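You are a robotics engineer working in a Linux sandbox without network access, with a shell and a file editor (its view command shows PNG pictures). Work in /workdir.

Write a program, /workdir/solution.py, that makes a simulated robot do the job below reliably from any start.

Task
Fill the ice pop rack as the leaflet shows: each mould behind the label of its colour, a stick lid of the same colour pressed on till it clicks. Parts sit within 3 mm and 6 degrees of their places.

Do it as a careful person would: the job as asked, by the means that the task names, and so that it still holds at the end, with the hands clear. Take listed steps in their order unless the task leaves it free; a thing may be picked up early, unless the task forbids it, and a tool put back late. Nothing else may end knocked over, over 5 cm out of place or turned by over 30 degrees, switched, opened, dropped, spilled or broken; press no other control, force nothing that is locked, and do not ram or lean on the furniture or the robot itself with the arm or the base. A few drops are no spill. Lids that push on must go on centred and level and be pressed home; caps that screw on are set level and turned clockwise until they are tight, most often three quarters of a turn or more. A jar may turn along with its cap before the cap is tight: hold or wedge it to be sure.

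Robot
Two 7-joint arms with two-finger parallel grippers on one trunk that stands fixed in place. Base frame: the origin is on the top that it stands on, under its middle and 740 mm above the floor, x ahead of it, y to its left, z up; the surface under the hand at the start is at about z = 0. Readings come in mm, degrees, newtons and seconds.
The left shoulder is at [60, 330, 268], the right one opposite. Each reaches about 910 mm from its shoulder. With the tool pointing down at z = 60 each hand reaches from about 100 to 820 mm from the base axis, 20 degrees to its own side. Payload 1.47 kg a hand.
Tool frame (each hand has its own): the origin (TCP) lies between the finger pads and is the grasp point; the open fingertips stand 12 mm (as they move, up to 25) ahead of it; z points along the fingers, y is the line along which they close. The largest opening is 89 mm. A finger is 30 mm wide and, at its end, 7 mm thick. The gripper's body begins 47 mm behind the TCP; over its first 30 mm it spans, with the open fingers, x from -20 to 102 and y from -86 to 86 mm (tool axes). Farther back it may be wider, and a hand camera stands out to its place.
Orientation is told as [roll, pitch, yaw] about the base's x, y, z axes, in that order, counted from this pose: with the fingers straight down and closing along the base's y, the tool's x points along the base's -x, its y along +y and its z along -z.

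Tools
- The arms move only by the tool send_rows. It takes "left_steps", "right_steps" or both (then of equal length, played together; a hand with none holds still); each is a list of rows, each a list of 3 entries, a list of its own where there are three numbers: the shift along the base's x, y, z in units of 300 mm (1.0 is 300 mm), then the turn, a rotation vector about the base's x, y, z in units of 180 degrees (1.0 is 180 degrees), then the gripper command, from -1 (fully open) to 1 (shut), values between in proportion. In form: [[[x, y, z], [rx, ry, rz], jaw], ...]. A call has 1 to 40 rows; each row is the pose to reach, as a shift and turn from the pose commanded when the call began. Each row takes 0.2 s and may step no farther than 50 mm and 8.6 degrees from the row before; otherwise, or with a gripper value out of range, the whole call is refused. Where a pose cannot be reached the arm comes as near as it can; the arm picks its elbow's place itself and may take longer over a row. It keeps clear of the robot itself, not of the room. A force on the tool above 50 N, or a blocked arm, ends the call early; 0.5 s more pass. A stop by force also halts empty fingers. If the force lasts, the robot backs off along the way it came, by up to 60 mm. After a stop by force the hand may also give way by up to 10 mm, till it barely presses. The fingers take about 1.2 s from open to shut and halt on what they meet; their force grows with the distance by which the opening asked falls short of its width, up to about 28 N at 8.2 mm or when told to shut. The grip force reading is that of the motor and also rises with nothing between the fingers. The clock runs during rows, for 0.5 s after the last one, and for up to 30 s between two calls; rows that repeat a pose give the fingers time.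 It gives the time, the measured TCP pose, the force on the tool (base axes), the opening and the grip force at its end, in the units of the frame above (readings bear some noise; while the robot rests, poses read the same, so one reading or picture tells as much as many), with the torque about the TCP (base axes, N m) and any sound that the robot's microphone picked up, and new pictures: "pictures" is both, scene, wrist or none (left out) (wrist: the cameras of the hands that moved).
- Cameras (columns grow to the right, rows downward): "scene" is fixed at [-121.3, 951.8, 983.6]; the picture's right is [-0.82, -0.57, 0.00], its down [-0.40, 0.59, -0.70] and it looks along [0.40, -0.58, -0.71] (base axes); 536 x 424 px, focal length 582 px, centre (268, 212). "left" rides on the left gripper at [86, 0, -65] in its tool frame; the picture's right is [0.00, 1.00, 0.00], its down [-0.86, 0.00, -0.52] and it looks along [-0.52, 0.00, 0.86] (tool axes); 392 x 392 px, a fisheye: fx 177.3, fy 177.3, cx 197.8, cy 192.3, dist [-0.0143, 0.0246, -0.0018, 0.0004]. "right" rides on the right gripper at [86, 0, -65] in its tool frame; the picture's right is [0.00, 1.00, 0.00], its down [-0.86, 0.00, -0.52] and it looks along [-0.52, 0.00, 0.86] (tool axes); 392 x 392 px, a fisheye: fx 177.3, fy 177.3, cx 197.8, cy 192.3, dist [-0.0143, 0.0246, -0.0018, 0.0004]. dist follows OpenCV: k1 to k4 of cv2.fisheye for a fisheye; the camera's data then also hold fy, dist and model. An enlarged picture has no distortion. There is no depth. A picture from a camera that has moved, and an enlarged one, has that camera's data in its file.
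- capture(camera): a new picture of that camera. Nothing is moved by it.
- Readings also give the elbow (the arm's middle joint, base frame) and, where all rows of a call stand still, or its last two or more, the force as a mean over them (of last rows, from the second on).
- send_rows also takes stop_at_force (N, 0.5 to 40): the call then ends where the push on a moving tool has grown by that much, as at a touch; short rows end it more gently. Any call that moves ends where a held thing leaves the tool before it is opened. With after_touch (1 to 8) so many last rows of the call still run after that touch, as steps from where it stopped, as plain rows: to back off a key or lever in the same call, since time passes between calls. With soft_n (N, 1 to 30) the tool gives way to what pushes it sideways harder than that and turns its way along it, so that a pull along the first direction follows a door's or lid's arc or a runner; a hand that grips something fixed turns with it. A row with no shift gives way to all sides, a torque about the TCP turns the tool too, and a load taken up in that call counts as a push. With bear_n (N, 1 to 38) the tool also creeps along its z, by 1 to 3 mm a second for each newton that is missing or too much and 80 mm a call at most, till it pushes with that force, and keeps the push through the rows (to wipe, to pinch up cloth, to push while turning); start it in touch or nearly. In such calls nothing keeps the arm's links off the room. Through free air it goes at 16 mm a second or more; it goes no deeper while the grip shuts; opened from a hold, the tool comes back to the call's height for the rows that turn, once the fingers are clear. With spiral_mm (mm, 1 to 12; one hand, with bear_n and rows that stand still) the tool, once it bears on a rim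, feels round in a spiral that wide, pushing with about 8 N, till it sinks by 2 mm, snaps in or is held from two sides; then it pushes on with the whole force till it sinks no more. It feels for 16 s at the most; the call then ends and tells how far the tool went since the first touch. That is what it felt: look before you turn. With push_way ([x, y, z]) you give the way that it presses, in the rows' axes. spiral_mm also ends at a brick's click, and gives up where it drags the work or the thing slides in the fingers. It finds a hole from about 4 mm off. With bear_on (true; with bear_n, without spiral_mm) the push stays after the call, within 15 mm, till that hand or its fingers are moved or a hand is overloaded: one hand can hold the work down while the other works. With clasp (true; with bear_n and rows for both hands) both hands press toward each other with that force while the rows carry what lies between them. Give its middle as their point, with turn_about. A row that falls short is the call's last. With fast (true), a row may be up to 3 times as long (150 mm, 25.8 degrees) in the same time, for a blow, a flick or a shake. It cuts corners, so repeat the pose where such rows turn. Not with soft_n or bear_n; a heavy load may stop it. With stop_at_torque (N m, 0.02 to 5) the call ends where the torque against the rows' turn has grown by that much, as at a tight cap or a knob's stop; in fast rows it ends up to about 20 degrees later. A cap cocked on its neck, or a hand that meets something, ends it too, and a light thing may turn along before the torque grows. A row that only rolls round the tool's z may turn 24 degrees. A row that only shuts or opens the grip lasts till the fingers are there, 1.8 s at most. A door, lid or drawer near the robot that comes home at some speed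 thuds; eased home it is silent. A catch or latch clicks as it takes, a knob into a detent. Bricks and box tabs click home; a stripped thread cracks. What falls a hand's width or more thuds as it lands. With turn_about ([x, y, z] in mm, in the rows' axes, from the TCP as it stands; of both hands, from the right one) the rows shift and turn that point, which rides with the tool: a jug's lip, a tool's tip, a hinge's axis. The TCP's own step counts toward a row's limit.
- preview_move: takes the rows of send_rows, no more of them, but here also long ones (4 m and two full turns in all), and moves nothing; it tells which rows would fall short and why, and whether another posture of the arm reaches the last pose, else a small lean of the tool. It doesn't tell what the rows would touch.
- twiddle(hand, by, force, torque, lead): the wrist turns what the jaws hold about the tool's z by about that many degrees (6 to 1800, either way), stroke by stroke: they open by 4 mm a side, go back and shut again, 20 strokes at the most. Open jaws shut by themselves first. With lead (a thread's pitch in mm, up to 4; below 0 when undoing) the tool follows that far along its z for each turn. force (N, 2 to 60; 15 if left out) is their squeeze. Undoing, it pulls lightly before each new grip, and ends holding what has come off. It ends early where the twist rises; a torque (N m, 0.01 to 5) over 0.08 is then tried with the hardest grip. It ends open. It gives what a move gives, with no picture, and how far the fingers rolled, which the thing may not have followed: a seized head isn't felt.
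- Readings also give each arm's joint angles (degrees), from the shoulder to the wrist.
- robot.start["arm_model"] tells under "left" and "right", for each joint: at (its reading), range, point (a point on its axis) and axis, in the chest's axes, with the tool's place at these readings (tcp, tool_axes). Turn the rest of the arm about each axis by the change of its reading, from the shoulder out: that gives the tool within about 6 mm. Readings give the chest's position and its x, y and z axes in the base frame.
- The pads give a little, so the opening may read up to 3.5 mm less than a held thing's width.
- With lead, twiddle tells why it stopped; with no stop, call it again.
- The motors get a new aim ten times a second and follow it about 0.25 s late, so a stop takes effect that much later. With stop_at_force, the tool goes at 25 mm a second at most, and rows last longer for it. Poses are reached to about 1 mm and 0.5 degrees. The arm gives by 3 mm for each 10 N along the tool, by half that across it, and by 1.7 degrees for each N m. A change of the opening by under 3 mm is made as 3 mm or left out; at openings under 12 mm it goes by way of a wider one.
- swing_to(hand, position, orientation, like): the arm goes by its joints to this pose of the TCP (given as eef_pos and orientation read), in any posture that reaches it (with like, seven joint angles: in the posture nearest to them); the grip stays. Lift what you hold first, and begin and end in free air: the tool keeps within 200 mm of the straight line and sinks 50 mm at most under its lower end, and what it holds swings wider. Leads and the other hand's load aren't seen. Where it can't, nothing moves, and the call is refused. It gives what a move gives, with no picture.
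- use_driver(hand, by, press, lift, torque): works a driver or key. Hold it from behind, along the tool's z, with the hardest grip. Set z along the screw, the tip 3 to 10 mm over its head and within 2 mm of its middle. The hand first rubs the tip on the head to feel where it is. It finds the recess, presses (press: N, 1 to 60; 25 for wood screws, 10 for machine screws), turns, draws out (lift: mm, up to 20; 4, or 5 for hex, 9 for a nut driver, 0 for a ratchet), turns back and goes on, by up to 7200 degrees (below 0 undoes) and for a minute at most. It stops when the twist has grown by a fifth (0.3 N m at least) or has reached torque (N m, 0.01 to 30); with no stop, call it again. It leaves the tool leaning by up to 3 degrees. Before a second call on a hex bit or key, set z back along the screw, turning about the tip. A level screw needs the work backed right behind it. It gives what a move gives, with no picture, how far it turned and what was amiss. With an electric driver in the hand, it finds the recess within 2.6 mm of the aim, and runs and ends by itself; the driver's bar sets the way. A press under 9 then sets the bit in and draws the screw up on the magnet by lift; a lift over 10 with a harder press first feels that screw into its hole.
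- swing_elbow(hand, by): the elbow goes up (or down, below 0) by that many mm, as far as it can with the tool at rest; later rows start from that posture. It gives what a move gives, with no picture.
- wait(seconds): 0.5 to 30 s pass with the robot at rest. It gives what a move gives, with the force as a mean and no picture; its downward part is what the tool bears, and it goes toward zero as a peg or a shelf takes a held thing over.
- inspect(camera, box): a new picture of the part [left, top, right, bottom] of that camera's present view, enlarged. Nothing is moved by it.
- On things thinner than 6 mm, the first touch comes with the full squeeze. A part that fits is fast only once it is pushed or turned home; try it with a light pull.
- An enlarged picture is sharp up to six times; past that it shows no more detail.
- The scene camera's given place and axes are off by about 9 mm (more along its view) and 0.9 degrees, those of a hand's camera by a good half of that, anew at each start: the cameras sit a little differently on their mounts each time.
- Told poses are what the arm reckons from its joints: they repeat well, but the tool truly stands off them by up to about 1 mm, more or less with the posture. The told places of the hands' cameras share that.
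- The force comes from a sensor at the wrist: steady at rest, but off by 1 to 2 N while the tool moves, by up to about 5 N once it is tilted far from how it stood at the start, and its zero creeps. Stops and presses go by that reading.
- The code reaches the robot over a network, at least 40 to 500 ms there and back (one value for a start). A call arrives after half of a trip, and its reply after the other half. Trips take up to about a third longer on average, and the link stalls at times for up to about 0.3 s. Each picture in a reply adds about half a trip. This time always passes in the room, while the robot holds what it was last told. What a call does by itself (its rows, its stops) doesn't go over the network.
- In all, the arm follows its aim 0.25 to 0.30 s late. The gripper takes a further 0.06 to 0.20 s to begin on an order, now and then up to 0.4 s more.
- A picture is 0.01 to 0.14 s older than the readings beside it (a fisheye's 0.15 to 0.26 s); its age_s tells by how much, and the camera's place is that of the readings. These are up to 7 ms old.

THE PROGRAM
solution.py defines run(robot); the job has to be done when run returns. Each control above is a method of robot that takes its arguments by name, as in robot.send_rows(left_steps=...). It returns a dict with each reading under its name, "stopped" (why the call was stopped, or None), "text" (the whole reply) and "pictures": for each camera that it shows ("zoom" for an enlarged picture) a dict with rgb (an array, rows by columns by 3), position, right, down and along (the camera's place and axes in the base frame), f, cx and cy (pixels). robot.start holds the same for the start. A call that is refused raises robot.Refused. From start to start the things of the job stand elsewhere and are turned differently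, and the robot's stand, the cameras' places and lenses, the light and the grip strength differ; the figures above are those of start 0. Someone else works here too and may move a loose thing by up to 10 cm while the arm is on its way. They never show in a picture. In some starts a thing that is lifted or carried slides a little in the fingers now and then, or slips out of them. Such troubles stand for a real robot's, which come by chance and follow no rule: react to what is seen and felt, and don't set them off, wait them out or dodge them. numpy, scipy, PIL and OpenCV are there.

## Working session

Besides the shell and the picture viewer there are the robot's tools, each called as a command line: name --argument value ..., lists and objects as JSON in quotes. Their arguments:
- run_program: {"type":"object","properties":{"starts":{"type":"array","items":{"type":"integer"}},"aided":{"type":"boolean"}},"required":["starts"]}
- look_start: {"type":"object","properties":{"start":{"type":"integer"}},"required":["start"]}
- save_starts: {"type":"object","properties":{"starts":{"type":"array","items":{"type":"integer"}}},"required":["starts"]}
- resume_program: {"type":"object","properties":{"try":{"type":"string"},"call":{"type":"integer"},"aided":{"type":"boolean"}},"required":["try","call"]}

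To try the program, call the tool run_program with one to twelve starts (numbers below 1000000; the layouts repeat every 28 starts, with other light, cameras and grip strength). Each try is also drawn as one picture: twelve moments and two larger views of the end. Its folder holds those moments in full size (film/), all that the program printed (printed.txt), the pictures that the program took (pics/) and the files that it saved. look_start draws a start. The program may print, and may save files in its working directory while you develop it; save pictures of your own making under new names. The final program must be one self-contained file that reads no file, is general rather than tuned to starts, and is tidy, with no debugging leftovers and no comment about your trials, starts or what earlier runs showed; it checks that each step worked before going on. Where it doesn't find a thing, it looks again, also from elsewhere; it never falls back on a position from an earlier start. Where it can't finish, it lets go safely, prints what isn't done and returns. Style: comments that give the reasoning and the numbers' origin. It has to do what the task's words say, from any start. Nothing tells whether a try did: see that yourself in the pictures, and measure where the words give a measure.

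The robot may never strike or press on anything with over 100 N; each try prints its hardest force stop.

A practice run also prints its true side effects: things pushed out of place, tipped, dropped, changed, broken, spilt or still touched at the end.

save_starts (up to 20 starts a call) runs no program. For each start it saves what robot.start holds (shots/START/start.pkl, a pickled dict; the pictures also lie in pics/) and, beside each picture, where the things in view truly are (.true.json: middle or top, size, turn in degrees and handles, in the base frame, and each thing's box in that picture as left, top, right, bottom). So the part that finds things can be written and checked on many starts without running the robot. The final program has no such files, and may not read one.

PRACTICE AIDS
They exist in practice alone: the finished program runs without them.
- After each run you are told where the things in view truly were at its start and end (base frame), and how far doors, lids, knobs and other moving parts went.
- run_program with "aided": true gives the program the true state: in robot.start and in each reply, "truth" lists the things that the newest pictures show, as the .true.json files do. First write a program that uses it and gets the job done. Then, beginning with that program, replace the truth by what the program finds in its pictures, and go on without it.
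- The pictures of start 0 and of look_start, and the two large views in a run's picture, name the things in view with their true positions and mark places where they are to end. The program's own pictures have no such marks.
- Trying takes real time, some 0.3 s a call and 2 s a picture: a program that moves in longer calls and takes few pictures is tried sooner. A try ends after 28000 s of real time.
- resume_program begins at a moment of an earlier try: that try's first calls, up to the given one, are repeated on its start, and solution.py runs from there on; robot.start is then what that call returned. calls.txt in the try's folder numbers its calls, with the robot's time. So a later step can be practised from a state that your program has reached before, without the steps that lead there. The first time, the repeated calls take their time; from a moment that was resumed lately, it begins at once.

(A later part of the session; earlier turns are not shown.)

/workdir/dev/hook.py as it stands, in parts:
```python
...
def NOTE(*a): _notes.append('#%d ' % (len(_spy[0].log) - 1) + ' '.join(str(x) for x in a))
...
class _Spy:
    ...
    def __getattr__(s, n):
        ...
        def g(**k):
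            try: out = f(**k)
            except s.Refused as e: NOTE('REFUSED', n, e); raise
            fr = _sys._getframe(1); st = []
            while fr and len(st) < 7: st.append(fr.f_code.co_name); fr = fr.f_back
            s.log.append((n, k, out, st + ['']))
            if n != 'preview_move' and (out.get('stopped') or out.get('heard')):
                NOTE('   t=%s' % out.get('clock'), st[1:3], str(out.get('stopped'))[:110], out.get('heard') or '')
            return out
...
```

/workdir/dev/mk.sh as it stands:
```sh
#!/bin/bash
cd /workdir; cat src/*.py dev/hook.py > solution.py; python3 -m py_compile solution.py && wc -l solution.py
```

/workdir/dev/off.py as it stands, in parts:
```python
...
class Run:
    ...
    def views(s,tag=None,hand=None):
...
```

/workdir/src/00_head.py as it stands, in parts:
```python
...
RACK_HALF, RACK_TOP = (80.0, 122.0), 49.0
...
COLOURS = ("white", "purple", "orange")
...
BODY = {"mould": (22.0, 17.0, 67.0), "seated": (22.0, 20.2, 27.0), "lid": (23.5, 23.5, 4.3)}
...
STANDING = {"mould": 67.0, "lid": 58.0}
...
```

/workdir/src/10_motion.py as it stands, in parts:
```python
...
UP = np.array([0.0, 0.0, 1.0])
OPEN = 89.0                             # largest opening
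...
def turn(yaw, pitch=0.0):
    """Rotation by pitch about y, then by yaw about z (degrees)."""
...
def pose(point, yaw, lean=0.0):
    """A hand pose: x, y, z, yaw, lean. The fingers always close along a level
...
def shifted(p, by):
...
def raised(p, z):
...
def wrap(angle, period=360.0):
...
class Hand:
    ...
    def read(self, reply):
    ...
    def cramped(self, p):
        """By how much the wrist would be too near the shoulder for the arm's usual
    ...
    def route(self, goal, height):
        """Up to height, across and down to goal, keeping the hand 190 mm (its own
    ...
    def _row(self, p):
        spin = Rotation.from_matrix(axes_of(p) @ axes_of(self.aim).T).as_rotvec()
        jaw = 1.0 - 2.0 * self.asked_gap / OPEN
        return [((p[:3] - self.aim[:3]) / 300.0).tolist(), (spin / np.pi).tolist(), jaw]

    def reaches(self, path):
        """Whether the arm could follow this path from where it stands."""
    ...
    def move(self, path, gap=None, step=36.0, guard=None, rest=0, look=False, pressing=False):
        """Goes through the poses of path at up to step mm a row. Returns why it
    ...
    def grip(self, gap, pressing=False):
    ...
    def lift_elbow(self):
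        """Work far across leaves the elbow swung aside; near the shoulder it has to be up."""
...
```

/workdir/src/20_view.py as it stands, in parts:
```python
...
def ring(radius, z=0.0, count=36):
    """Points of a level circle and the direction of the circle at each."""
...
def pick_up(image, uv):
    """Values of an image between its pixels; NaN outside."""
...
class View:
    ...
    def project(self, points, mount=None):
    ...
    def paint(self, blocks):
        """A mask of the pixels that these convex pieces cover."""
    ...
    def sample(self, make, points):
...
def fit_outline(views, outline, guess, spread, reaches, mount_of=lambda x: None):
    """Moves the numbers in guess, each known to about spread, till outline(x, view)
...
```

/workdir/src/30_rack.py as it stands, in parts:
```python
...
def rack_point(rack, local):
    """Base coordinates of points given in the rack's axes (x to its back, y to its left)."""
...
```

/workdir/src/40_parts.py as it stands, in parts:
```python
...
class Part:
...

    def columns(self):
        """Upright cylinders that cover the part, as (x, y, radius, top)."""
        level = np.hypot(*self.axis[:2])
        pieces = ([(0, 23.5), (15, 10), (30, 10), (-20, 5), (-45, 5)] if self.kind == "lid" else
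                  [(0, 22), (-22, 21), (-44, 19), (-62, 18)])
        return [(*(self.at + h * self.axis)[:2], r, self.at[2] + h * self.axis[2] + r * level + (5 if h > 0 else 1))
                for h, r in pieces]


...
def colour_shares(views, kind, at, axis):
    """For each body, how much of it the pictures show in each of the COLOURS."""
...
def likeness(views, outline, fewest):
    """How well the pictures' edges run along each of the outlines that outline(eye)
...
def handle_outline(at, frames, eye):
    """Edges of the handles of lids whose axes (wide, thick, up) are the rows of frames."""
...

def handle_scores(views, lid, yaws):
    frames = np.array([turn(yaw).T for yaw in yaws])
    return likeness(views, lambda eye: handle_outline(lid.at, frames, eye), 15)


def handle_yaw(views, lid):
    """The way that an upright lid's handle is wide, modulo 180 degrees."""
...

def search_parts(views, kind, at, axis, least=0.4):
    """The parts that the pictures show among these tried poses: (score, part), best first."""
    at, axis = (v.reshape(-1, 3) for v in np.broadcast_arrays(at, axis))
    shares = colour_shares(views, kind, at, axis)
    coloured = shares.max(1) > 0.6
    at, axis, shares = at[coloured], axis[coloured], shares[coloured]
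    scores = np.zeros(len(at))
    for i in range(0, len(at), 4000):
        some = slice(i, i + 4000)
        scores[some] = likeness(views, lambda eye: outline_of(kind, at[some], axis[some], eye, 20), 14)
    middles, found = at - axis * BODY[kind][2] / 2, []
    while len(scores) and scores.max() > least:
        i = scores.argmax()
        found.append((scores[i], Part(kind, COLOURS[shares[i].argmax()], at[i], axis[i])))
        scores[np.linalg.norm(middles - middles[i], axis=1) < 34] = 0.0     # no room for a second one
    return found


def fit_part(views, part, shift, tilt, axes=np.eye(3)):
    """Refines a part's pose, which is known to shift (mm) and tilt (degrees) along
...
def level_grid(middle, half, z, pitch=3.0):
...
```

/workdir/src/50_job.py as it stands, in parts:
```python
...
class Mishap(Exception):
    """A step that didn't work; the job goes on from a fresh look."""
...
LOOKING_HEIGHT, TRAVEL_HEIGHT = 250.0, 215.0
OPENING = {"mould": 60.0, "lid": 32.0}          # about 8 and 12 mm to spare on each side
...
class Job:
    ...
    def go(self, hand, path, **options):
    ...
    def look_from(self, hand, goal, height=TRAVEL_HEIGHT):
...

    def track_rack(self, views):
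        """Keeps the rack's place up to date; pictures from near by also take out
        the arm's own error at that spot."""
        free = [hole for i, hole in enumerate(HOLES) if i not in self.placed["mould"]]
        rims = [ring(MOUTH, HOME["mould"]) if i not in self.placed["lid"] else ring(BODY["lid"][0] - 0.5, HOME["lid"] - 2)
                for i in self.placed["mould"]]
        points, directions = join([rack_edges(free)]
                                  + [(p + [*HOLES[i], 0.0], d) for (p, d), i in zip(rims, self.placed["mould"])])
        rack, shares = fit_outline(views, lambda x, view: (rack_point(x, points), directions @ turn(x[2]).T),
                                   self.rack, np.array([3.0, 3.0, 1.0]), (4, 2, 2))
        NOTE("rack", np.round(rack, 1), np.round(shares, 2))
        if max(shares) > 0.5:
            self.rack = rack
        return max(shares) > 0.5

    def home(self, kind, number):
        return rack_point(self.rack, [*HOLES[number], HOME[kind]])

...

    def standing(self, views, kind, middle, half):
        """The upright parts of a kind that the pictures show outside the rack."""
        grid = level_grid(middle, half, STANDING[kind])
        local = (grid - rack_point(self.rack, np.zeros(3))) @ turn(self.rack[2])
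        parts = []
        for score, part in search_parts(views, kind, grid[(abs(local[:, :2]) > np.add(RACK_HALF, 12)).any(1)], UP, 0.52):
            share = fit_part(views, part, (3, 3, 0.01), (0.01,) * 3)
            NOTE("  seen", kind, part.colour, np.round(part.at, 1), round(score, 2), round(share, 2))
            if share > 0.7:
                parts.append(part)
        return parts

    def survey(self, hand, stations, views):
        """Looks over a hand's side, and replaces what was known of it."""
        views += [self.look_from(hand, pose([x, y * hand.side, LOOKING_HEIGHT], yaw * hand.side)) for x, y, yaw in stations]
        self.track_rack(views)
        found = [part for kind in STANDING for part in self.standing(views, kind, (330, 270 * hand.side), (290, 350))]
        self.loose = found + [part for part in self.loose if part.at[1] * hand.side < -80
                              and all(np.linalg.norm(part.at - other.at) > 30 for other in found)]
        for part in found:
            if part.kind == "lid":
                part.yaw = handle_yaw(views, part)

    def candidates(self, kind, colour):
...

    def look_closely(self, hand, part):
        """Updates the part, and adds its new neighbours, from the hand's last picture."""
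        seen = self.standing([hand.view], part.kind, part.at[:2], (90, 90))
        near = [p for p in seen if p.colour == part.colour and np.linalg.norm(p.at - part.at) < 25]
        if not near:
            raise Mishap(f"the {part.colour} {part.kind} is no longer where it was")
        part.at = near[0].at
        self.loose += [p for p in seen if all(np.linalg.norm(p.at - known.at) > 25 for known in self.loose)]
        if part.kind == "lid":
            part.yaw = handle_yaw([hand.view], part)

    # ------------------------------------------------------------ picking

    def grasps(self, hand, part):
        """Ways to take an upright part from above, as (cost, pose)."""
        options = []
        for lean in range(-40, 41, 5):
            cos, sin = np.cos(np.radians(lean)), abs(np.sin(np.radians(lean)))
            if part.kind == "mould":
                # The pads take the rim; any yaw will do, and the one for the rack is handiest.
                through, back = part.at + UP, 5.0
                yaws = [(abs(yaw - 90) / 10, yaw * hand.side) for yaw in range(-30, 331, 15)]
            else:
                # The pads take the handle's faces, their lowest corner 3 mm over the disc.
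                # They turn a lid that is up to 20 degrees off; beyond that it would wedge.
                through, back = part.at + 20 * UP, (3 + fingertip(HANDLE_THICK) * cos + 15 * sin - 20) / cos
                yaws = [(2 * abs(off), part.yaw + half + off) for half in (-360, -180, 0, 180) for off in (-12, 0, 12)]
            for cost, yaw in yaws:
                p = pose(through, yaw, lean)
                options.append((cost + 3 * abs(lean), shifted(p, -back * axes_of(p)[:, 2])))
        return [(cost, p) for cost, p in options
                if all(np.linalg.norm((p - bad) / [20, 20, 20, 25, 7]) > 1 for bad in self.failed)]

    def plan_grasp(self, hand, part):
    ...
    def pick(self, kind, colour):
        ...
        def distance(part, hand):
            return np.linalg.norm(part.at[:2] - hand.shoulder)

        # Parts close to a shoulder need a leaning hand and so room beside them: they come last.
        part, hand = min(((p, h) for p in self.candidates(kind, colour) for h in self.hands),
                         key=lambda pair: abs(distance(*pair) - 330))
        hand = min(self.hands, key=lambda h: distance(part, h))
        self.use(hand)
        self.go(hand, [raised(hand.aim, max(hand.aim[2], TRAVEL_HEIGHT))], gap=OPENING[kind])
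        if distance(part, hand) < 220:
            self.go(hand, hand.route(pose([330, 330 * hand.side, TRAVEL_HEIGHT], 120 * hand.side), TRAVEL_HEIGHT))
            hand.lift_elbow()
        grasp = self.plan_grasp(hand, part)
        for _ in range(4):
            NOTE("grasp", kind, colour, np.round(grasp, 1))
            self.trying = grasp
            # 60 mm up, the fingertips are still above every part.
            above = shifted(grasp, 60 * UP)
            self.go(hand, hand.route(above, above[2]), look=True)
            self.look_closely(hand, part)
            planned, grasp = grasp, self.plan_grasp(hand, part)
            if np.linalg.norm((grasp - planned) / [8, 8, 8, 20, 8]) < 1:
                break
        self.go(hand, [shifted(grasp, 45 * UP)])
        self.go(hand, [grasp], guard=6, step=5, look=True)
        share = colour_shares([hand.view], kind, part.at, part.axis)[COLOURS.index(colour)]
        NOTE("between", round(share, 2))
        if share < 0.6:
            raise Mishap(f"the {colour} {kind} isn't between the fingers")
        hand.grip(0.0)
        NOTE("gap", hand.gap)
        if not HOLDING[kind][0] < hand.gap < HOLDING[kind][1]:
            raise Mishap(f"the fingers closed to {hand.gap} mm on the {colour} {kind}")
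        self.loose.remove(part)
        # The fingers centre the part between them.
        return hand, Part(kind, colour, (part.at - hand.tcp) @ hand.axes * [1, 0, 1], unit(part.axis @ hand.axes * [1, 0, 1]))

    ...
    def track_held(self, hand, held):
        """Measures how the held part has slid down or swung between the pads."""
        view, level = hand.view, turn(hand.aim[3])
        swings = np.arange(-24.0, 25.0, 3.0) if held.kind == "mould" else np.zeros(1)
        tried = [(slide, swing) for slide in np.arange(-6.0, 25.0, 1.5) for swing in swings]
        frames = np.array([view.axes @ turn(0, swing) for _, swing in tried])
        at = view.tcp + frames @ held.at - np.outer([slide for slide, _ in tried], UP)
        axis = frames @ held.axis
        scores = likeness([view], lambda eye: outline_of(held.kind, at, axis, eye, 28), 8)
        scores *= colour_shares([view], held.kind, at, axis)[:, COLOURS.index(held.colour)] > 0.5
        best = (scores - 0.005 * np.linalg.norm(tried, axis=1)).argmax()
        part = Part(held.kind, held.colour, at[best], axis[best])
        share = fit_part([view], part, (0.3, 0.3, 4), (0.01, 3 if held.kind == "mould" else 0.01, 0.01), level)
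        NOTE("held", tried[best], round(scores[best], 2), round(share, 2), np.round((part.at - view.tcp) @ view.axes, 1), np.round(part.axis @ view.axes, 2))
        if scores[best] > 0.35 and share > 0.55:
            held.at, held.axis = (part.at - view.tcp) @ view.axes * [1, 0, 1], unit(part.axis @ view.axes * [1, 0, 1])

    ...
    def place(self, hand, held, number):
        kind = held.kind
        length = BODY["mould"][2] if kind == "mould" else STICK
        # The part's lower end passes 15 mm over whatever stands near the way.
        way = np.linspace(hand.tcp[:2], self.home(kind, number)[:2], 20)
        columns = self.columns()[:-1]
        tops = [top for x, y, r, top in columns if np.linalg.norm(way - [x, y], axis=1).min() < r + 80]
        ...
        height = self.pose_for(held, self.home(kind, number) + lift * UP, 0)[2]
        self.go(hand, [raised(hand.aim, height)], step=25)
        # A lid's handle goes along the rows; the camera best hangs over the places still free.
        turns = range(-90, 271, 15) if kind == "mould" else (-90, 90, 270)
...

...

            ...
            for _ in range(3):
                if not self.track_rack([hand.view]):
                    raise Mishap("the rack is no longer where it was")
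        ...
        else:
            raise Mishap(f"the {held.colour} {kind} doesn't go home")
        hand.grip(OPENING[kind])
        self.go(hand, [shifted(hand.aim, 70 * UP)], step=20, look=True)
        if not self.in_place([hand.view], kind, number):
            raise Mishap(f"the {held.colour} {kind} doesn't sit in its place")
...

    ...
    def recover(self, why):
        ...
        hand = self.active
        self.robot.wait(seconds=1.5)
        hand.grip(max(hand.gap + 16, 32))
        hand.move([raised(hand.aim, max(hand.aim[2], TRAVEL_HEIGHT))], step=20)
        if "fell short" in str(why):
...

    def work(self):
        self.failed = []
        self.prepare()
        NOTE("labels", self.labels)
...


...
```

```bash
cd /workdir; python3 - <<'E'
p='src/10_motion.py';s=open(p).read()
s=s.replace('''.as_rotvec()
        jaw = 1.0 - 2.0 * self.asked_gap / OPEN
''','''.as_rotvec()
        if abs(p[3] - self.aim[3]) > 90 and spin[2] * (p[3] - self.aim[3]) < 0:
            spin *= 1 - 2 * np.pi / np.linalg.norm(spin)        # the long way round
        jaw = 1.0 - 2.0 * min(self.asked_gap, OPEN) / OPEN
''')
open(p,'w').write(s)

p='src/40_parts.py';s=open(p).read()
old=s[s.index("def handle_scores("):s.index("def search_parts(")]
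new='''def find_handle(views, lid):
    """Sets the way that an upright lid's handle is wide, and returns how clearly it shows."""
    yaws = np.arange(0.0, 180.0, 3.0)
    frames = np.array([turn(yaw).T for yaw in yaws])
    scores = likeness(views, lambda eye: handle_outline(lid.at, frames, eye), 15)
    lid.yaw = yaws[sum(np.roll(scores, k) * (4 - abs(k)) for k in range(-3, 4)).argmax()]
    return scores.max()


'''
s=s.replace(old,new)
open(p,'w').write(s)

p='src/50_job.py';s=open(p).read()
def rep(a,b,new):
    global s
    i=s.index(a);j=s.index(b,i);s=s[:i]+new+s[j:]
rep("    def track_rack(","        free = ",'''    def track_rack(self, views, held=None):
        """Keeps the rack's place up to date; pictures from near by also take out
        the arm's own error at that spot."""
''')
rep("        rack, shares = fit_outline(views, lambda x, view: (rack_point(x, points), dir","    def home(",'''        if held:
            view = views[0]
            cover = view.paint([view.tcp + held.hull() @ view.axes.T]).astype(np.float32)
            shown = pick_up(cover, view.project(rack_point(self.rack, points))) == 0
            points, directions = points[shown], directions[shown]
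        rack, shares = fit_outline(views, lambda x, view: (rack_point(x, points), directions @ turn(x[2]).T),
                                   self.rack, np.array([3.0, 3.0, 1.0]), (4, 2, 2))
        NOTE("rack", np.round(rack, 1).tolist(), np.round(shares, 2))
        if max(shares) > 0.4:
            self.rack = rack
        return max(shares) > 0.4

''')
rep("    def standing(","    def survey(",'''    def standing(self, views, middle, half):
        """The upright parts that the pictures show outside the rack."""
        rated = []
        for kind, height in STANDING.items():
            grid = level_grid(middle, half, height)
            local = (grid - rack_point(self.rack, np.zeros(3))) @ turn(self.rack[2])
            for score, part in search_parts(views, kind, grid[(abs(local[:, :2]) > np.add(RACK_HALF, 12)).any(1)], UP, 0.52):
                share = fit_part(views, part, (3, 3, 0.01), (0.01,) * 3)
                # A mouth and a disc are circles of much the same size; the handle tells them apart.
                handle = find_handle(views, part) if kind == "lid" else 0.25
                if share > 0.7 and handle > 0.12:
                    rated.append((score + handle, part))
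                    NOTE("  seen", kind, part.colour, np.round(part.at, 1), round(score, 2), round(share, 2), round(handle, 2))
        return [part for score, part in rated
                if all(score >= other or np.linalg.norm(part.at - rival.at) > 30 for other, rival in rated)]

''')
s=s.replace("found = [part for kind in STANDING for part in self.standing(views, kind, (330, 270 * hand.side), (290, 350))]","found = self.standing(views, (330, 270 * hand.side), (290, 350))")
s=s.replace('''        for part in found:
            if part.kind == "lid":
                part.yaw = handle_yaw(views, part)
''','')
rep("    def look_closely(","    # ------------------------------------------------------------ picking",'''    def look_closely(self, hand, part, grasp):
        """Measures the part, and finds new neighbours, from over its grasp. The hand
        stays upright, with its fingertips above every part and clear of its column."""
        out = part.at[:2] - hand.shoulder
        spot = pose([*(hand.shoulder + out * max(1.0, 165 / np.linalg.norm(out))), grasp[2] + 60], grasp[3])
        while hand.cramped(spot):
            spot[2] += 5
        seen = self.standing([self.look_from(hand, spot, spot[2])], part.at[:2], (90, 90))
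        near = [p for p in seen if (p.kind, p.colour) == (part.kind, part.colour) and np.linalg.norm(p.at - part.at) < 25]
        if not near:
            raise Mishap(f"the {part.colour} {part.kind} is no longer where it was")
        part.at, part.yaw = near[0].at, near[0].yaw
        self.loose += [p for p in seen if all(np.linalg.norm(p.at - known.at) > 30 for known in self.loose)]

''')
s=s.replace('''                yaws = [(2 * abs(off), part.yaw + half + off) for half in (-360, -180, 0, 180) for off in (-12, 0, 12)]''',
'''                yaw = 90 * hand.side + wrap(part.yaw - 90, 180)
                yaws = [(2 * abs(off) + abs(half) / 2, yaw + half + off) for half in (-180, 0, 180) for off in (-12, 0, 12)]''')
rep("        self.go(hand, [raised(hand.aim, max(hand.aim[2], TRAVEL_HEIGHT))], gap=OPENING[kind])","        hand.grip(0.0)",'''        self.go(hand, [raised(hand.aim, max(hand.aim[2], TRAVEL_HEIGHT))], gap=OPENING[kind])
        if distance(part, hand) < 220:
            # Work far across leaves the elbow swung aside; here it takes its usual place again.
            self.go(hand, hand.route(pose([330, 330 * hand.side, TRAVEL_HEIGHT], 120 * hand.side), TRAVEL_HEIGHT))
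            hand.lift_elbow()
        grasp = self.plan_grasp(hand, part)
        for _ in range(3):
            self.trying = grasp
            self.look_closely(hand, part, grasp)
            planned, grasp = grasp, self.plan_grasp(hand, part)
            # A handle's way is best judged from along it.
            if kind == "mould" or abs(wrap(grasp[3] - planned[3], 180)) < 25:
                break
        NOTE("grasp", kind, colour, np.round(grasp, 1))
        self.trying = grasp
        self.go(hand, hand.route(shifted(grasp, 45 * UP), hand.aim[2]))
        self.go(hand, [grasp], guard=6, step=5, look=True)
        if kind == "mould":
            share = colour_shares([hand.view], kind, part.at, part.axis)[COLOURS.index(colour)]
        else:
            share = np.nanmean(hand.view.sample(colour_maps, part.at + np.outer(range(8, 33, 2), part.axis)), 0)[COLOURS.index(colour)]
        NOTE("between", round(share, 2))
        if share < 0.5:
            raise Mishap(f"the {colour} {kind} isn't between the fingers")
''')
s=s.replace('''        self.loose.remove(part)
''','''        self.loose.remove(part)
        self.taken_at = hand.aim
''')
s=s.replace("        self.go(hand, [raised(hand.aim, height)], step=25)\n","""        # Close to its shoulder the arm finds its way up only in small steps.
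        self.go(hand, [raised(hand.aim, height)], step=5 if np.linalg.norm(hand.tcp[:2] - hand.shoulder) < 220 else 25)
""")
s=s.replace("self.track_rack([hand.view]):","self.track_rack([hand.view], held):")
s=s.replace('''        self.robot.wait(seconds=1.5)
        hand.grip(max(hand.gap + 16, 32))
''','''        hand.read(self.robot.wait(seconds=1.5))
        if hand.asked_gap == 0 and hand.gap > 3 and self.taken_at is not None:
            hand.move(hand.route(shifted(self.taken_at, 70 * UP), TRAVEL_HEIGHT))
            hand.move([shifted(self.taken_at, -4 * UP)], guard=3, step=4)
        self.taken_at = None
        if hand.asked_gap == 0:
            hand.grip(max(hand.gap + 16, 32))
''').replace("        self.failed = []\n","        self.failed, self.taken_at = [], None\n")
s=s.replace("        hand.grip(OPENING[kind])\n        self.go(hand, [shifted(hand.aim, 70","        hand.grip(OPENING[kind])\n        self.taken_at = None\n        self.go(hand, [shifted(hand.aim, 70")
s=s.replace('NOTE("held", tried[best],','NOTE("held", np.array(tried[best]),')
open(p,'w').write(s)

p='src/40_parts.py';s=open(p).read()
s=s.replace('''    def columns(self):''','''    def hull(self):
        """Points round the two ends of its body."""
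        top, bottom, length = BODY[self.kind]
        across = np.linalg.svd(self.axis[None])[2][1:]
        circle = ring(1.0, count=18)[0][:, :2] @ across
        return self.at + np.vstack([(top + 2) * circle, (bottom + 2) * circle - length * self.axis])

    def columns(self):''')
open(p,'w').write(s)
E
sed -i "s/str(out.get('stopped'))\[:110\]/str(out.get('stopped'))[:70]/" dev/hook.py; dev/mk.sh
```

```text
1039 solution.py
```

run_program --starts '[8,17,1,3,4,5,6,7,9,10,11,13]' --aided true

```text
start 8: the program ran to its end; ended at 681 s after 289 calls; force stops 0; side effects: none; picture: runs/012_start8/film.png
truly, at the start (base frame, mm): white ice pop mould middle [439.0, 178.0, 34.0], turned -51.0 degrees; white ice pop mould middle [143.0, 263.0, 34.0], turned 72.0 degrees; purple ice pop mould middle [246.0, 166.0, 34.0], turned -94.0 degrees; purple ice pop mould middle [434.0, 88.0, 34.0], turned -75.0 degrees; orange ice pop mould middle [320.0, 201.0, 34.0], turned -74.0 degrees; orange ice pop mould middle [267.0, 284.0, 34.0], turned -68.0 degrees; white stick lid middle [176.0, -391.0, 51.0], turned -105.0 degrees; white stick lid middle [283.0, -286.0, 51.0], turned -105.0 degrees; purple stick lid middle [249.0, -411.0, 51.0], turned -105.0 degrees; purple stick lid middle [193.0, -328.0, 51.0], turned -105.0 degrees; orange stick lid middle [211.0, -266.0, 51.0], turned -105.0 degrees; orange stick lid middle [266.0, -348.0, 51.0], turned -105.0 degrees; stick drainer middle [230.0, -338.0, 27.0], turned -105.0 degrees; leaflet middle [684.0, 12.0, 133.0], turned -88.0 degrees; ice pop rack middle [310.0, -50.0, 25.0], turned -90.0 degrees
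truly, at the end (base frame, mm): white ice pop mould middle [349.0, 28.0, 43.0], turned -49.0 degrees; white ice pop mould middle [271.0, 28.0, 43.0], turned 47.0 degrees; purple ice pop mould middle [348.0, -51.0, 43.0], turned -96.0 degrees; purple ice pop mould middle [271.0, -50.0, 43.0], turned -45.0 degrees; orange ice pop mould middle [348.0, -128.0, 43.0], turned -74.0 degrees; orange ice pop mould middle [270.0, -128.0, 43.0], turned -69.0 degrees; white stick lid middle [349.0, 28.0, 74.0], turned -90.0 degrees; purple stick lid middle [192.0, -328.0, 51.0], turned -105.0 degrees; orange stick lid middle [270.0, -128.0, 74.0], turned -90.0 degrees; stick drainer middle [228.0, -338.0, 27.0], turned -105.0 degrees
trouble: the right hand finds no way to take the white mould
trouble: the purple lid isn't between the fingers
trouble: the purple lid isn't between the fingers
trouble: the purple lid isn't between the fingers
placed {'mould': [0, 1, 2, 3, 4, 5], 'lid': [0, 1, 2, 3, 5]}

start 17: the program ran to its end; ended at 607 s after 265 calls; force stops 0; side effects: none; picture: runs/012_start17/film.png
truly, at the start (base frame, mm): white ice pop mould middle [350.0, 373.0, 34.0], turned 110.0 degrees; white ice pop mould middle [171.0, 413.0, 34.0], turned -84.0 degrees; purple ice pop mould middle [251.0, 269.0, 34.0], turned -59.0 degrees; purple ice pop mould middle [348.0, 282.0, 34.0], turned -102.0 degrees; orange ice pop mould middle [153.0, 263.0, 34.0], turned -100.0 degrees; orange ice pop mould middle [264.0, 491.0, 34.0], turned -92.0 degrees; white stick lid middle [109.0, -211.0, 51.0], turned -98.0 degrees; white stick lid middle [201.0, -93.0, 51.0], turned -98.0 degrees; purple stick lid middle [183.0, -221.0, 51.0],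 turned -98.0 degrees; purple stick lid middle [118.0, -147.0, 51.0], turned -98.0 degrees; orange stick lid middle [127.0, -82.0, 51.0], turned -98.0 degrees; orange stick lid middle [192.0, -157.0, 51.0], turned -98.0 degrees; leaflet middle [537.0, 122.0, 133.0], turned -103.0 degrees; ice pop rack middle [260.0, 100.0, 25.0], turned -90.0 degrees
truly, at the end (base frame, mm): white ice pop mould middle [299.0, 178.0, 43.0], turned 108.0 degrees; white ice pop mould middle [221.0, 179.0, 43.0], turned -166.0 degrees; purple ice pop mould middle [220.0, 100.0, 43.0], turned -89.0 degrees; purple ice pop mould middle [299.0, 99.0, 43.0], turned -103.0 degrees; orange ice pop mould middle [220.0, 22.0, 43.0], turned -161.0 degrees; orange ice pop mould middle [299.0, 22.0, 43.0], turned -92.0 degrees; white stick lid middle [221.0, 179.0, 74.0], turned -90.0 degrees; white stick lid middle [299.0, 178.0, 74.0], turned -90.0 degrees; purple stick lid middle [220.0, 100.0, 74.0], turned -90.0 degrees; purple stick lid middle [299.0, 99.0, 74.0], turned -90.0 degrees; orange stick lid middle [299.0, 22.0, 74.0], turned -90.0 degrees; orange stick lid middle [220.0, 22.0, 74.0], turned -90.0 degrees; stick drainer middle [155.0, -152.0, 27.0], turned -98.0 degrees
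placed {'mould': [0, 1, 2, 3, 4, 5], 'lid': [0, 1, 2, 3, 4, 5]}

start 1: the program ran to its end; ended at 519 s after 248 calls; force stops 0; side effects: none; picture: runs/012_start1/film.png
truly, at the start (base frame, mm): white ice pop mould middle [441.0, 277.0, 34.0], turned 164.0 degrees; white ice pop mould middle [170.0, 291.0, 34.0], turned -44.0 degrees; purple ice pop mould middle [305.0, 191.0, 34.0], turned -111.0 degrees; purple ice pop mould middle [412.0, 164.0, 34.0], turned 91.0 degrees; orange ice pop mould middle [246.0, 289.0, 34.0], turned -75.0 degrees; orange ice pop mould middle [316.0, 285.0, 34.0], turned -95.0 degrees; white stick lid middle [291.0, -366.0, 51.0], turned -88.0 degrees; white stick lid middle [360.0, -233.0, 51.0], turned -88.0 degrees; purple stick lid middle [366.0, -363.0, 51.0], turned -88.0 degrees; purple stick lid middle [288.0, -301.0, 51.0], turned -88.0 degrees; orange stick lid middle [285.0, -236.0, 51.0], turned -88.0 degrees; orange stick lid middle [363.0, -298.0, 51.0], turned -88.0 degrees; stick drainer middle [326.0, -300.0, 27.0], turned -88.0 degrees; ice pop rack middle [310.0, 0.0, 25.0], turned -90.0 degrees; leaflet middle [567.0, -10.0, 133.0], turned -94.0 degrees
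truly, at the end (base frame, mm): white ice pop mould middle [348.0, 78.0, 43.0], turned 165.0 degrees; white ice pop mould middle [270.0, 77.0, 43.0], turned -89.0 degrees; purple ice pop mould middle [349.0, 0.0, 43.0], turned -109.0 degrees; purple ice pop mould middle [271.0, 0.0, 43.0], turned 92.0 degrees; orange ice pop mould middle [271.0, -78.0, 43.0], turned -105.0 degrees; orange ice pop mould middle [349.0, -79.0, 43.0], turned -48.0 degrees; white stick lid middle [270.0, 77.0, 74.0], turned -90.0 degrees; white stick lid middle [348.0, 78.0, 74.0], turned -90.0 degrees; purple stick lid middle [349.0, 0.0, 74.0], turned -90.0 degrees; purple stick lid middle [271.0, 0.0, 74.0], turned -90.0 degrees; orange stick lid middle [271.0, -78.0, 74.0], turned -90.0 degrees; orange stick lid middle [349.0, -79.0, 74.0], turned -91.0 degrees; stick drainer middle [324.0, -300.0, 27.0], turned -88.0 degrees
placed {'mould': [0, 1, 2, 3, 4, 5], 'lid': [0, 1, 2, 3, 4, 5]}

start 3: the program ran to its end; ended at 569 s after 252 calls; force stops 0; side effects: none; picture: runs/012_start3/film.png
truly, at the start (base frame, mm): white ice pop mould middle [490.0, 369.0, 34.0], turned -125.0 degrees; white ice pop mould middle [175.0, 395.0, 34.0], turned -122.0 degrees; purple ice pop mould middle [171.0, 240.0, 34.0], turned -125.0 degrees; purple ice pop mould middle [443.0, 235.0, 34.0], turned -102.0 degrees; orange ice pop mould middle [391.0, 305.0, 34.0], turned -84.0 degrees; orange ice pop mould middle [300.0, 478.0, 34.0], turned -144.0 degrees; white stick lid middle [161.0, -208.0, 51.0], turned -101.0 degrees; white stick lid middle [261.0, -95.0, 51.0], turned -101.0 degrees; purple stick lid middle [235.0, -222.0, 51.0], turned -101.0 degrees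; purple stick lid middle [174.0, -144.0, 51.0], turned -101.0 degrees; orange stick lid middle [187.0, -80.0, 51.0], turned -101.0 degrees; orange stick lid middle [248.0, -159.0, 51.0], turned -101.0 degrees; stick drainer middle [211.0, -151.0, 27.0], turned -101.0 degrees; ice pop rack middle [310.0, 100.0, 25.0], turned -90.0 degrees; leaflet middle [696.0, 89.0, 133.0], turned -88.0 degrees
truly, at the end (base frame, mm): white ice pop mould middle [349.0, 177.0, 43.0], turned -126.0 degrees; white ice pop mould middle [271.0, 177.0, 43.0], turned 149.0 degrees; purple ice pop mould middle [271.0, 99.0, 43.0], turned -139.0 degrees; purple ice pop mould middle [349.0, 99.0, 43.0], turned -103.0 degrees; orange ice pop mould middle [349.0, 21.0, 43.0], turned -83.0 degrees; orange ice pop mould middle [314.0, 293.0, 20.0], turned -164.0 degrees; white stick lid middle [271.0, 177.0, 74.0], turned -90.0 degrees; white stick lid middle [349.0, 177.0, 74.0], turned -90.0 degrees; purple stick lid middle [271.0, 99.0, 74.0], turned -90.0 degrees; purple stick lid middle [349.0, 99.0, 74.0], turned -90.0 degrees; orange stick lid middle [349.0, 21.0, 74.0], turned -90.0 degrees; orange stick lid middle [248.0, -159.0, 51.0], turned -101.0 degrees; stick drainer middle [211.0, -151.0, 27.0], turned -101.0 degrees
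trouble: the left hand stopped: stopped in row 9 (left hand): the held thing left the tool; the commanded pose is now the measured one
trouble: no loose orange mould is to be seen
placed {'mould': [0, 1, 2, 3, 4], 'lid': [0, 1, 2, 3, 4]}

start 4: the program ran to its end; ended at 696 s after 285 calls; force stops 0; side effects: none; picture: runs/012_start4/film.png
truly, at the start (base frame, mm): white ice pop mould middle [412.0, 365.0, 34.0], turned -86.0 degrees; white ice pop mould middle [215.0, 355.0, 34.0], turned -3.0 degrees; purple ice pop mould middle [287.0, 265.0, 34.0], turned -81.0 degrees; purple ice pop mould middle [412.0, 285.0, 34.0], turned -52.0 degrees; orange ice pop mould middle [301.0, 334.0, 34.0], turned -87.0 degrees; orange ice pop mould middle [415.0, 470.0, 34.0], turned -123.0 degrees; white stick lid middle [194.0, -271.0, 51.0], turned -86.0 degrees; white stick lid middle [258.0, -135.0, 51.0], turned -86.0 degrees; purple stick lid middle [268.0, -265.0, 51.0], turned -86.0 degrees; purple stick lid middle [188.0, -206.0, 51.0], turned -86.0 degrees; orange stick lid middle [183.0, -141.0, 51.0], turned -86.0 degrees; orange stick lid middle [263.0, -200.0, 51.0], turned -86.0 degrees; ice pop rack middle [310.0, 100.0, 25.0], turned -90.0 degrees; stick drainer middle [226.0, -203.0, 27.0], turned -86.0 degrees; leaflet middle [612.0, 23.0, 133.0], turned -88.0 degrees
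truly, at the end (base frame, mm): white ice pop mould middle [348.0, 177.0, 43.0], turned -86.0 degrees; white ice pop mould middle [271.0, 177.0, 43.0], turned -77.0 degrees; purple ice pop mould middle [349.0, 100.0, 43.0], turned -51.0 degrees; white stick lid middle [271.0, 177.0, 74.0], turned -89.0 degrees; white stick lid middle [348.0, 177.0, 74.0], turned -90.0 degrees; purple stick lid middle [349.0, 100.0, 74.0], turned -90.0 degrees; purple stick lid middle [271.0, 100.0, 74.0], turned -89.0 degrees; orange stick lid middle [270.0, 21.0, 74.0], turned -90.0 degrees; orange stick lid middle [349.0, 21.0, 74.0], turned -90.0 degrees; stick drainer middle [225.0, -204.0, 27.0], turned -85.0 degrees
trouble: the white lid doesn't sit in its place
trouble: no loose white lid is to be seen
placed {'mould': [0, 1, 2, 3, 4, 5], 'lid': [0, 1, 2, 4, 5]}

start 5: the program ran to its end; ended at 625 s after 270 calls; force stops 0; side effects: none; picture: runs/012_start5/film.png
truly, at the start (base frame, mm): white ice pop mould middle [395.0, 251.0, 34.0], turned -102.0 degrees; white ice pop mould middle [244.0, 308.0, 34.0], turned 143.0 degrees; purple ice pop mould middle [200.0, 147.0, 34.0], turned -97.0 degrees; purple ice pop mould middle [341.0, 116.0, 34.0], turned -68.0 degrees; orange ice pop mould middle [222.0, 220.0, 34.0], turned -106.0 degrees; orange ice pop mould middle [305.0, 213.0, 34.0], turned -71.0 degrees; white stick lid middle [262.0, -387.0, 51.0], turned -112.0 degrees; white stick lid middle [380.0, -295.0, 51.0], turned -112.0 degrees; purple stick lid middle [331.0, -415.0, 51.0], turned -112.0 degrees; purple stick lid middle [286.0, -327.0, 51.0], turned -112.0 degrees; orange stick lid middle [310.0, -267.0, 51.0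], turned -112.0 degrees; orange stick lid middle [355.0, -355.0, 51.0], turned -112.0 degrees; stick drainer middle [321.0, -341.0, 27.0], turned -112.0 degrees; leaflet middle [549.0, -61.0, 133.0], turned -92.0 degrees; ice pop rack middle [260.0, -50.0, 25.0], turned -90.0 degrees
truly, at the end (base frame, mm): white ice pop mould middle [298.0, 28.0, 43.0], turned -105.0 degrees; white ice pop mould middle [221.0, 29.0, 43.0], turned 100.0 degrees; purple ice pop mould middle [221.0, -50.0, 43.0], turned -104.0 degrees; purple ice pop mould middle [299.0, -49.0, 43.0], turned -73.0 degrees; orange ice pop mould middle [221.0, -127.0, 43.0], turned -136.0 degrees; orange ice pop mould middle [299.0, -127.0, 43.0], turned -76.0 degrees; white stick lid middle [261.0, -387.0, 51.0], turned -112.0 degrees; white stick lid middle [298.0, 28.0, 74.0], turned -90.0 degrees; purple stick lid middle [299.0, -49.0, 74.0], turned -90.0 degrees; purple stick lid middle [221.0, -50.0, 74.0], turned -90.0 degrees; orange stick lid middle [221.0, -127.0, 74.0], turned -90.0 degrees; stick drainer middle [320.0, -341.0, 27.0], turned -112.0 degrees
trouble: the white lid isn't between the fingers
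trouble: the white lid isn't between the fingers
trouble: the white lid isn't between the fingers
placed {'mould': [0, 1, 2, 3, 4, 5], 'lid': [0, 1, 2, 4, 5]}

start 6: the program ran to its end; ended at 538 s after 268 calls; force stops 0; side effects: none; picture: runs/012_start6/film.png
truly, at the start (base frame, mm): white ice pop mould middle [458.0, 226.0, 34.0], turned 20.0 degrees; white ice pop mould middle [268.0, 353.0, 34.0], turned -94.0 degrees; purple ice pop mould middle [186.0, 52.0, 34.0], turned -105.0 degrees; purple ice pop mould middle [308.0, 139.0, 34.0], turned -115.0 degrees; orange ice pop mould middle [244.0, 239.0, 34.0], turned -134.0 degrees; orange ice pop mould middle [366.0, 268.0, 34.0], turned -113.0 degrees; white stick lid middle [300.0, -379.0, 51.0], turned -101.0 degrees; white stick lid middle [399.0, -266.0, 51.0], turned -101.0 degrees; purple stick lid middle [374.0, -394.0, 51.0], turned -101.0 degrees; purple stick lid middle [313.0, -315.0, 51.0], turned -101.0 degrees; orange stick lid middle [326.0, -251.0, 51.0], turned -101.0 degrees; orange stick lid middle [386.0, -330.0, 51.0], turned -101.0 degrees; stick drainer middle [350.0, -323.0, 27.0], turned -101.0 degrees; ice pop rack middle [310.0, -50.0, 25.0], turned -90.0 degrees; leaflet middle [605.0, -61.0, 133.0], turned -75.0 degrees
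truly, at the end (base frame, mm): white ice pop mould middle [349.0, 28.0, 43.0], turned -10.0 degrees; purple ice pop mould middle [349.0, -50.0, 43.0], turned -112.0 degrees; orange ice pop mould middle [271.0, -127.0, 43.0], turned -134.0 degrees; orange ice pop mould middle [349.0, -128.0, 43.0], turned -172.0 degrees; white stick lid middle [271.0, 28.0, 74.0], turned -90.0 degrees; white stick lid middle [349.0, 28.0, 74.0], turned -89.0 degrees; purple stick lid middle [349.0, -50.0, 74.0], turned -89.0 degrees; purple stick lid middle [271.0, -50.0, 74.0], turned -90.0 degrees; orange stick lid middle [271.0, -127.0, 74.0], turned -89.0 degrees; orange stick lid middle [349.0, -128.0, 74.0], turned -89.0 degrees; stick drainer middle [349.0, -323.0, 27.0], turned -101.0 degrees
trouble: the orange lid is no longer where it was
placed {'mould': [0, 1, 2, 3, 4, 5], 'lid': [0, 1, 2, 3, 4, 5]}

start 7: the program ran to its end; ended at 565 s after 251 calls; force stops 0; side effects: none; picture: runs/012_start7/film.png
truly, at the start (base frame, mm): white ice pop mould middle [353.0, 283.0, 34.0], turned -86.0 degrees; white ice pop mould middle [282.0, 393.0, 34.0], turned -94.0 degrees; purple ice pop mould middle [205.0, 208.0, 34.0], turned -112.0 degrees; purple ice pop mould middle [279.0, 178.0, 34.0], turned -78.0 degrees; orange ice pop mould middle [199.0, 289.0, 34.0], turned -80.0 degrees; orange ice pop mould middle [442.0, 362.0, 34.0], turned -80.0 degrees; white stick lid middle [386.0, -366.0, 51.0], turned -76.0 degrees; white stick lid middle [426.0, -221.0, 51.0], turned -76.0 degrees; purple stick lid middle [459.0, -347.0, 51.0], turned -76.0 degrees; purple stick lid middle [370.0, -303.0, 51.0], turned -76.0 degrees; orange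 stick lid middle [354.0, -240.0, 51.0], turned -76.0 degrees; orange stick lid middle [442.0, -284.0, 51.0], turned -76.0 degrees; leaflet middle [528.0, 95.0, 133.0], turned -89.0 degrees; ice pop rack middle [310.0, 0.0, 25.0], turned -90.0 degrees; stick drainer middle [406.0, -294.0, 27.0], turned -76.0 degrees
truly, at the end (base frame, mm): white ice pop mould middle [349.0, 78.0, 43.0], turned -86.0 degrees; white ice pop mould middle [271.0, 77.0, 43.0], turned -94.0 degrees; purple ice pop mould middle [271.0, 0.0, 43.0], turned -113.0 degrees; purple ice pop mould middle [349.0, -1.0, 43.0], turned -77.0 degrees; orange ice pop mould middle [271.0, -79.0, 43.0], turned -157.0 degrees; orange ice pop mould middle [350.0, -78.0, 43.0], turned -77.0 degrees; white stick lid middle [349.0, 78.0, 74.0], turned -90.0 degrees; white stick lid middle [271.0, 77.0, 74.0], turned -90.0 degrees; purple stick lid middle [271.0, 0.0, 74.0], turned -90.0 degrees; purple stick lid middle [349.0, -1.0, 74.0], turned -90.0 degrees; orange stick lid middle [350.0, -78.0, 74.0], turned -90.0 degrees; orange stick lid middle [271.0, -79.0, 74.0], turned -90.0 degrees; stick drainer middle [406.0, -294.0, 27.0], turned -76.0 degrees
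placed {'mould': [0, 1, 2, 3, 4, 5], 'lid': [0, 1, 2, 3, 4, 5]}

start 9: the program ran to its end; ended at 566 s after 273 calls; force stops 0; side effects: none; picture: runs/012_start9/film.png
truly, at the start (base frame, mm): white ice pop mould middle [488.0, 283.0, 34.0], turned -86.0 degrees; white ice pop mould middle [187.0, 400.0, 34.0], turned -71.0 degrees; purple ice pop mould middle [219.0, 265.0, 34.0], turned -103.0 degrees; purple ice pop mould middle [418.0, 292.0, 34.0], turned -103.0 degrees; orange ice pop mould middle [391.0, 384.0, 34.0], turned -55.0 degrees; orange ice pop mould middle [290.0, 434.0, 34.0], turned -70.0 degrees; white stick lid middle [325.0, -244.0, 51.0], turned -81.0 degrees; white stick lid middle [379.0, -103.0, 51.0], turned -81.0 degrees; purple stick lid middle [399.0, -232.0, 51.0], turned -81.0 degrees; purple stick lid middle [315.0, -179.0, 51.0], turned -81.0 degrees; orange stick lid middle [305.0, -115.0, 51.0], turned -81.0 degrees; orange stick lid middle [389.0, -168.0, 51.0], turned -81.0 degrees; stick drainer middle [352.0, -174.0, 27.0], turned -81.0 degrees; ice pop rack middle [310.0, 100.0, 25.0], turned -90.0 degrees; leaflet middle [627.0, 120.0, 133.0], turned -90.0 degrees
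truly, at the end (base frame, mm): white ice pop mould middle [349.0, 177.0, 43.0], turned -133.0 degrees; white ice pop mould middle [271.0, 177.0, 43.0], turned 166.0 degrees; purple ice pop mould middle [271.0, 100.0, 43.0], turned -147.0 degrees; purple ice pop mould middle [349.0, 100.0, 43.0], turned -94.0 degrees; orange ice pop mould middle [349.0, 22.0, 43.0], turned -54.0 degrees; orange ice pop mould middle [271.0, 21.0, 43.0], turned -70.0 degrees; white stick lid middle [349.0, 177.0, 74.0], turned -90.0 degrees; white stick lid middle [271.0, 177.0, 74.0], turned -90.0 degrees; purple stick lid middle [349.0, 100.0, 74.0], turned -90.0 degrees; purple stick lid middle [271.0, 100.0, 74.0], turned -90.0 degrees; orange stick lid middle [349.0, 22.0, 74.0], turned -90.0 degrees; orange stick lid middle [271.0, 21.0, 74.0], turned -90.0 degrees; stick drainer middle [350.0, -174.0, 27.0], turned -81.0 degrees
trouble: the right hand finds no way to take the white mould
trouble: the left hand stopped: stopped in row 9 (left hand): the force on the tool changed by as much as was asked; the commanded pose now lies on the row's l
placed {'mould': [0, 1, 2, 3, 4, 5], 'lid': [0, 1, 2, 3, 4, 5]}

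start 10: the program ran to its end; ended at 576 s after 265 calls; force stops 0; side effects: none; picture: runs/012_start10/film.png
truly, at the start (base frame, mm): white ice pop mould middle [372.0, 272.0, 34.0], turned 57.0 degrees; white ice pop mould middle [294.0, 395.0, 34.0], turned -85.0 degrees; purple ice pop mould middle [155.0, 109.0, 34.0], turned -66.0 degrees; purple ice pop mould middle [384.0, 176.0, 34.0], turned -94.0 degrees; orange ice pop mould middle [238.0, 317.0, 34.0], turned -56.0 degrees; orange ice pop mould middle [390.0, 376.0, 34.0], turned -57.0 degrees; white stick lid middle [210.0, -341.0, 51.0], turned -91.0 degrees; white stick lid middle [288.0, -212.0, 51.0], turned -91.0 degrees; purple stick lid middle [285.0, -342.0, 51.0], turned -91.0 degrees; purple stick lid middle [212.0, -276.0, 51.0], turned -91.0 degrees; orange stick lid middle [213.0, -211.0, 51.0], turned -91.0 degrees; orange stick lid middle [287.0, -277.0, 51.0], turned -91.0 degrees; leaflet middle [536.0, -21.0, 133.0], turned -89.0 degrees; ice pop rack middle [310.0, 0.0, 25.0], turned -90.0 degrees; stick drainer middle [249.0, -277.0, 27.0], turned -91.0 degrees
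truly, at the end (base frame, mm): white ice pop mould middle [349.0, 78.0, 43.0], turned 68.0 degrees; white ice pop mould middle [271.0, 77.0, 43.0], turned -83.0 degrees; purple ice pop mould middle [271.0, -1.0, 43.0], turned -68.0 degrees; purple ice pop mould middle [348.0, 0.0, 43.0], turned -94.0 degrees; orange ice pop mould middle [271.0, -78.0, 43.0], turned -115.0 degrees; orange ice pop mould middle [349.0, -78.0, 43.0], turned -59.0 degrees; white stick lid middle [271.0, 77.0, 74.0], turned -90.0 degrees; white stick lid middle [349.0, 78.0, 74.0], turned -90.0 degrees; purple stick lid middle [348.0, 0.0, 74.0], turned -90.0 degrees; purple stick lid middle [271.0, -1.0, 74.0], turned -90.0 degrees; orange stick lid middle [271.0, -78.0, 74.0], turned -89.0 degrees; orange stick lid middle [349.0, -78.0, 74.0], turned -89.0 degrees; stick drainer middle [249.0, -276.0, 27.0], turned -91.0 degrees
trouble: the white mould isn't between the fingers
placed {'mould': [0, 1, 2, 3, 4, 5], 'lid': [0, 1, 2, 3, 4, 5]}

start 11: the program ran to its end; ended at 595 s after 273 calls; force stops 0; side effects: none; picture: runs/012_start11/film.png
truly, at the start (base frame, mm): white ice pop mould middle [366.0, 290.0, 34.0], turned -94.0 degrees; white ice pop mould middle [210.0, 304.0, 34.0], turned 18.0 degrees; purple ice pop mould middle [154.0, 161.0, 34.0], turned -77.0 degrees; purple ice pop mould middle [407.0, 209.0, 34.0], turned -112.0 degrees; orange ice pop mould middle [311.0, 178.0, 34.0], turned -26.0 degrees; orange ice pop mould middle [287.0, 351.0, 34.0], turned -85.0 degrees; white stick lid middle [246.0, -358.0, 51.0], turned -65.0 degrees; white stick lid middle [258.0, -209.0, 51.0], turned -65.0 degrees; purple stick lid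 middle [313.0, -326.0, 51.0], turned -65.0 degrees; purple stick lid middle [218.0, -299.0, 51.0], turned -65.0 degrees; orange stick lid middle [190.0, -241.0, 51.0], turned -65.0 degrees; orange stick lid middle [286.0, -267.0, 51.0], turned -65.0 degrees; leaflet middle [564.0, 114.0, 133.0], turned -88.0 degrees; stick drainer middle [252.0, -283.0, 27.0], turned -65.0 degrees; ice pop rack middle [310.0, 0.0, 25.0], turned -90.0 degrees
truly, at the end (base frame, mm): white ice pop mould middle [349.0, 79.0, 43.0], turned -104.0 degrees; white ice pop mould middle [270.0, 78.0, 43.0], turned -44.0 degrees; purple ice pop mould middle [271.0, 0.0, 43.0], turned -105.0 degrees; purple ice pop mould middle [348.0, 0.0, 43.0], turned -111.0 degrees; orange ice pop mould middle [349.0, -78.0, 43.0], turned -25.0 degrees; orange ice pop mould middle [271.0, -78.0, 43.0], turned -84.0 degrees; white stick lid middle [270.0, 78.0, 74.0], turned -90.0 degrees; white stick lid middle [349.0, 79.0, 74.0], turned -90.0 degrees; purple stick lid middle [348.0, 0.0, 74.0], turned -90.0 degrees; purple stick lid middle [271.0, 0.0, 74.0], turned -90.0 degrees; orange stick lid middle [271.0, -78.0, 74.0], turned -90.0 degrees; orange stick lid middle [349.0, -78.0, 74.0], turned -90.0 degrees; stick drainer middle [250.0, -284.0, 27.0], turned -65.0 degrees
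trouble: the left hand stopped: stopped in row 5 (left hand): the held thing left the tool; the commanded pose is now the measured one
placed {'mould': [0, 1, 2, 3, 4, 5], 'lid': [0, 1, 2, 3, 4, 5]}

start 13: the program ran to its end; ended at 497 s after 254 calls; force stops 0; side effects: none; picture: runs/012_start13/film.png
truly, at the start (base frame, mm): white ice pop mould middle [438.0, 349.0, 34.0], turned -69.0 degrees; white ice pop mould middle [233.0, 343.0, 34.0], turned -74.0 degrees; purple ice pop mould middle [176.0, 244.0, 34.0], turned -88.0 degrees; purple ice pop mould middle [297.0, 244.0, 34.0], turned -75.0 degrees; orange ice pop mould middle [432.0, 229.0, 34.0], turned 150.0 degrees; orange ice pop mould middle [371.0, 454.0, 34.0], turned -73.0 degrees; white stick lid middle [282.0, -292.0, 51.0], turned -76.0 degrees; white stick lid middle [323.0, -148.0, 51.0], turned -76.0 degrees; purple stick lid middle [355.0, -274.0, 51.0], turned -76.0 degrees; purple stick lid middle [266.0, -229.0, 51.0], turned -76.0 degrees; orange stick lid middle [250.0, -166.0, 51.0], turned -76.0 degrees; orange stick lid middle [339.0, -211.0, 51.0], turned -76.0 degrees; stick drainer middle [302.0, -220.0, 27.0], turned -76.0 degrees; ice pop rack middle [310.0, 50.0, 25.0], turned -90.0 degrees; leaflet middle [665.0, 39.0, 133.0], turned -104.0 degrees
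truly, at the end (base frame, mm): white ice pop mould middle [349.0, 128.0, 43.0], turned -70.0 degrees; white ice pop mould middle [270.0, 128.0, 43.0], turned -149.0 degrees; purple ice pop mould middle [271.0, 50.0, 43.0], turned -135.0 degrees; purple ice pop mould middle [349.0, 49.0, 43.0], turned -75.0 degrees; orange ice pop mould middle [271.0, -29.0, 43.0], turned 140.0 degrees; orange ice pop mould middle [349.0, -28.0, 43.0], turned -74.0 degrees; white stick lid middle [270.0, 128.0, 74.0], turned -90.0 degrees; white stick lid middle [349.0, 128.0, 74.0], turned -90.0 degrees; purple stick lid middle [349.0, 49.0, 74.0], turned -90.0 degrees; purple stick lid middle [271.0, 50.0, 74.0], turned -90.0 degrees; orange stick lid middle [271.0, -29.0, 74.0], turned -90.0 degrees; orange stick lid middle [349.0, -28.0, 74.0], turned -90.0 degrees; stick drainer middle [301.0, -221.0, 27.0], turned -76.0 degrees
placed {'mould': [0, 1, 2, 3, 4, 5], 'lid': [0, 1, 2, 3, 4, 5]}
```

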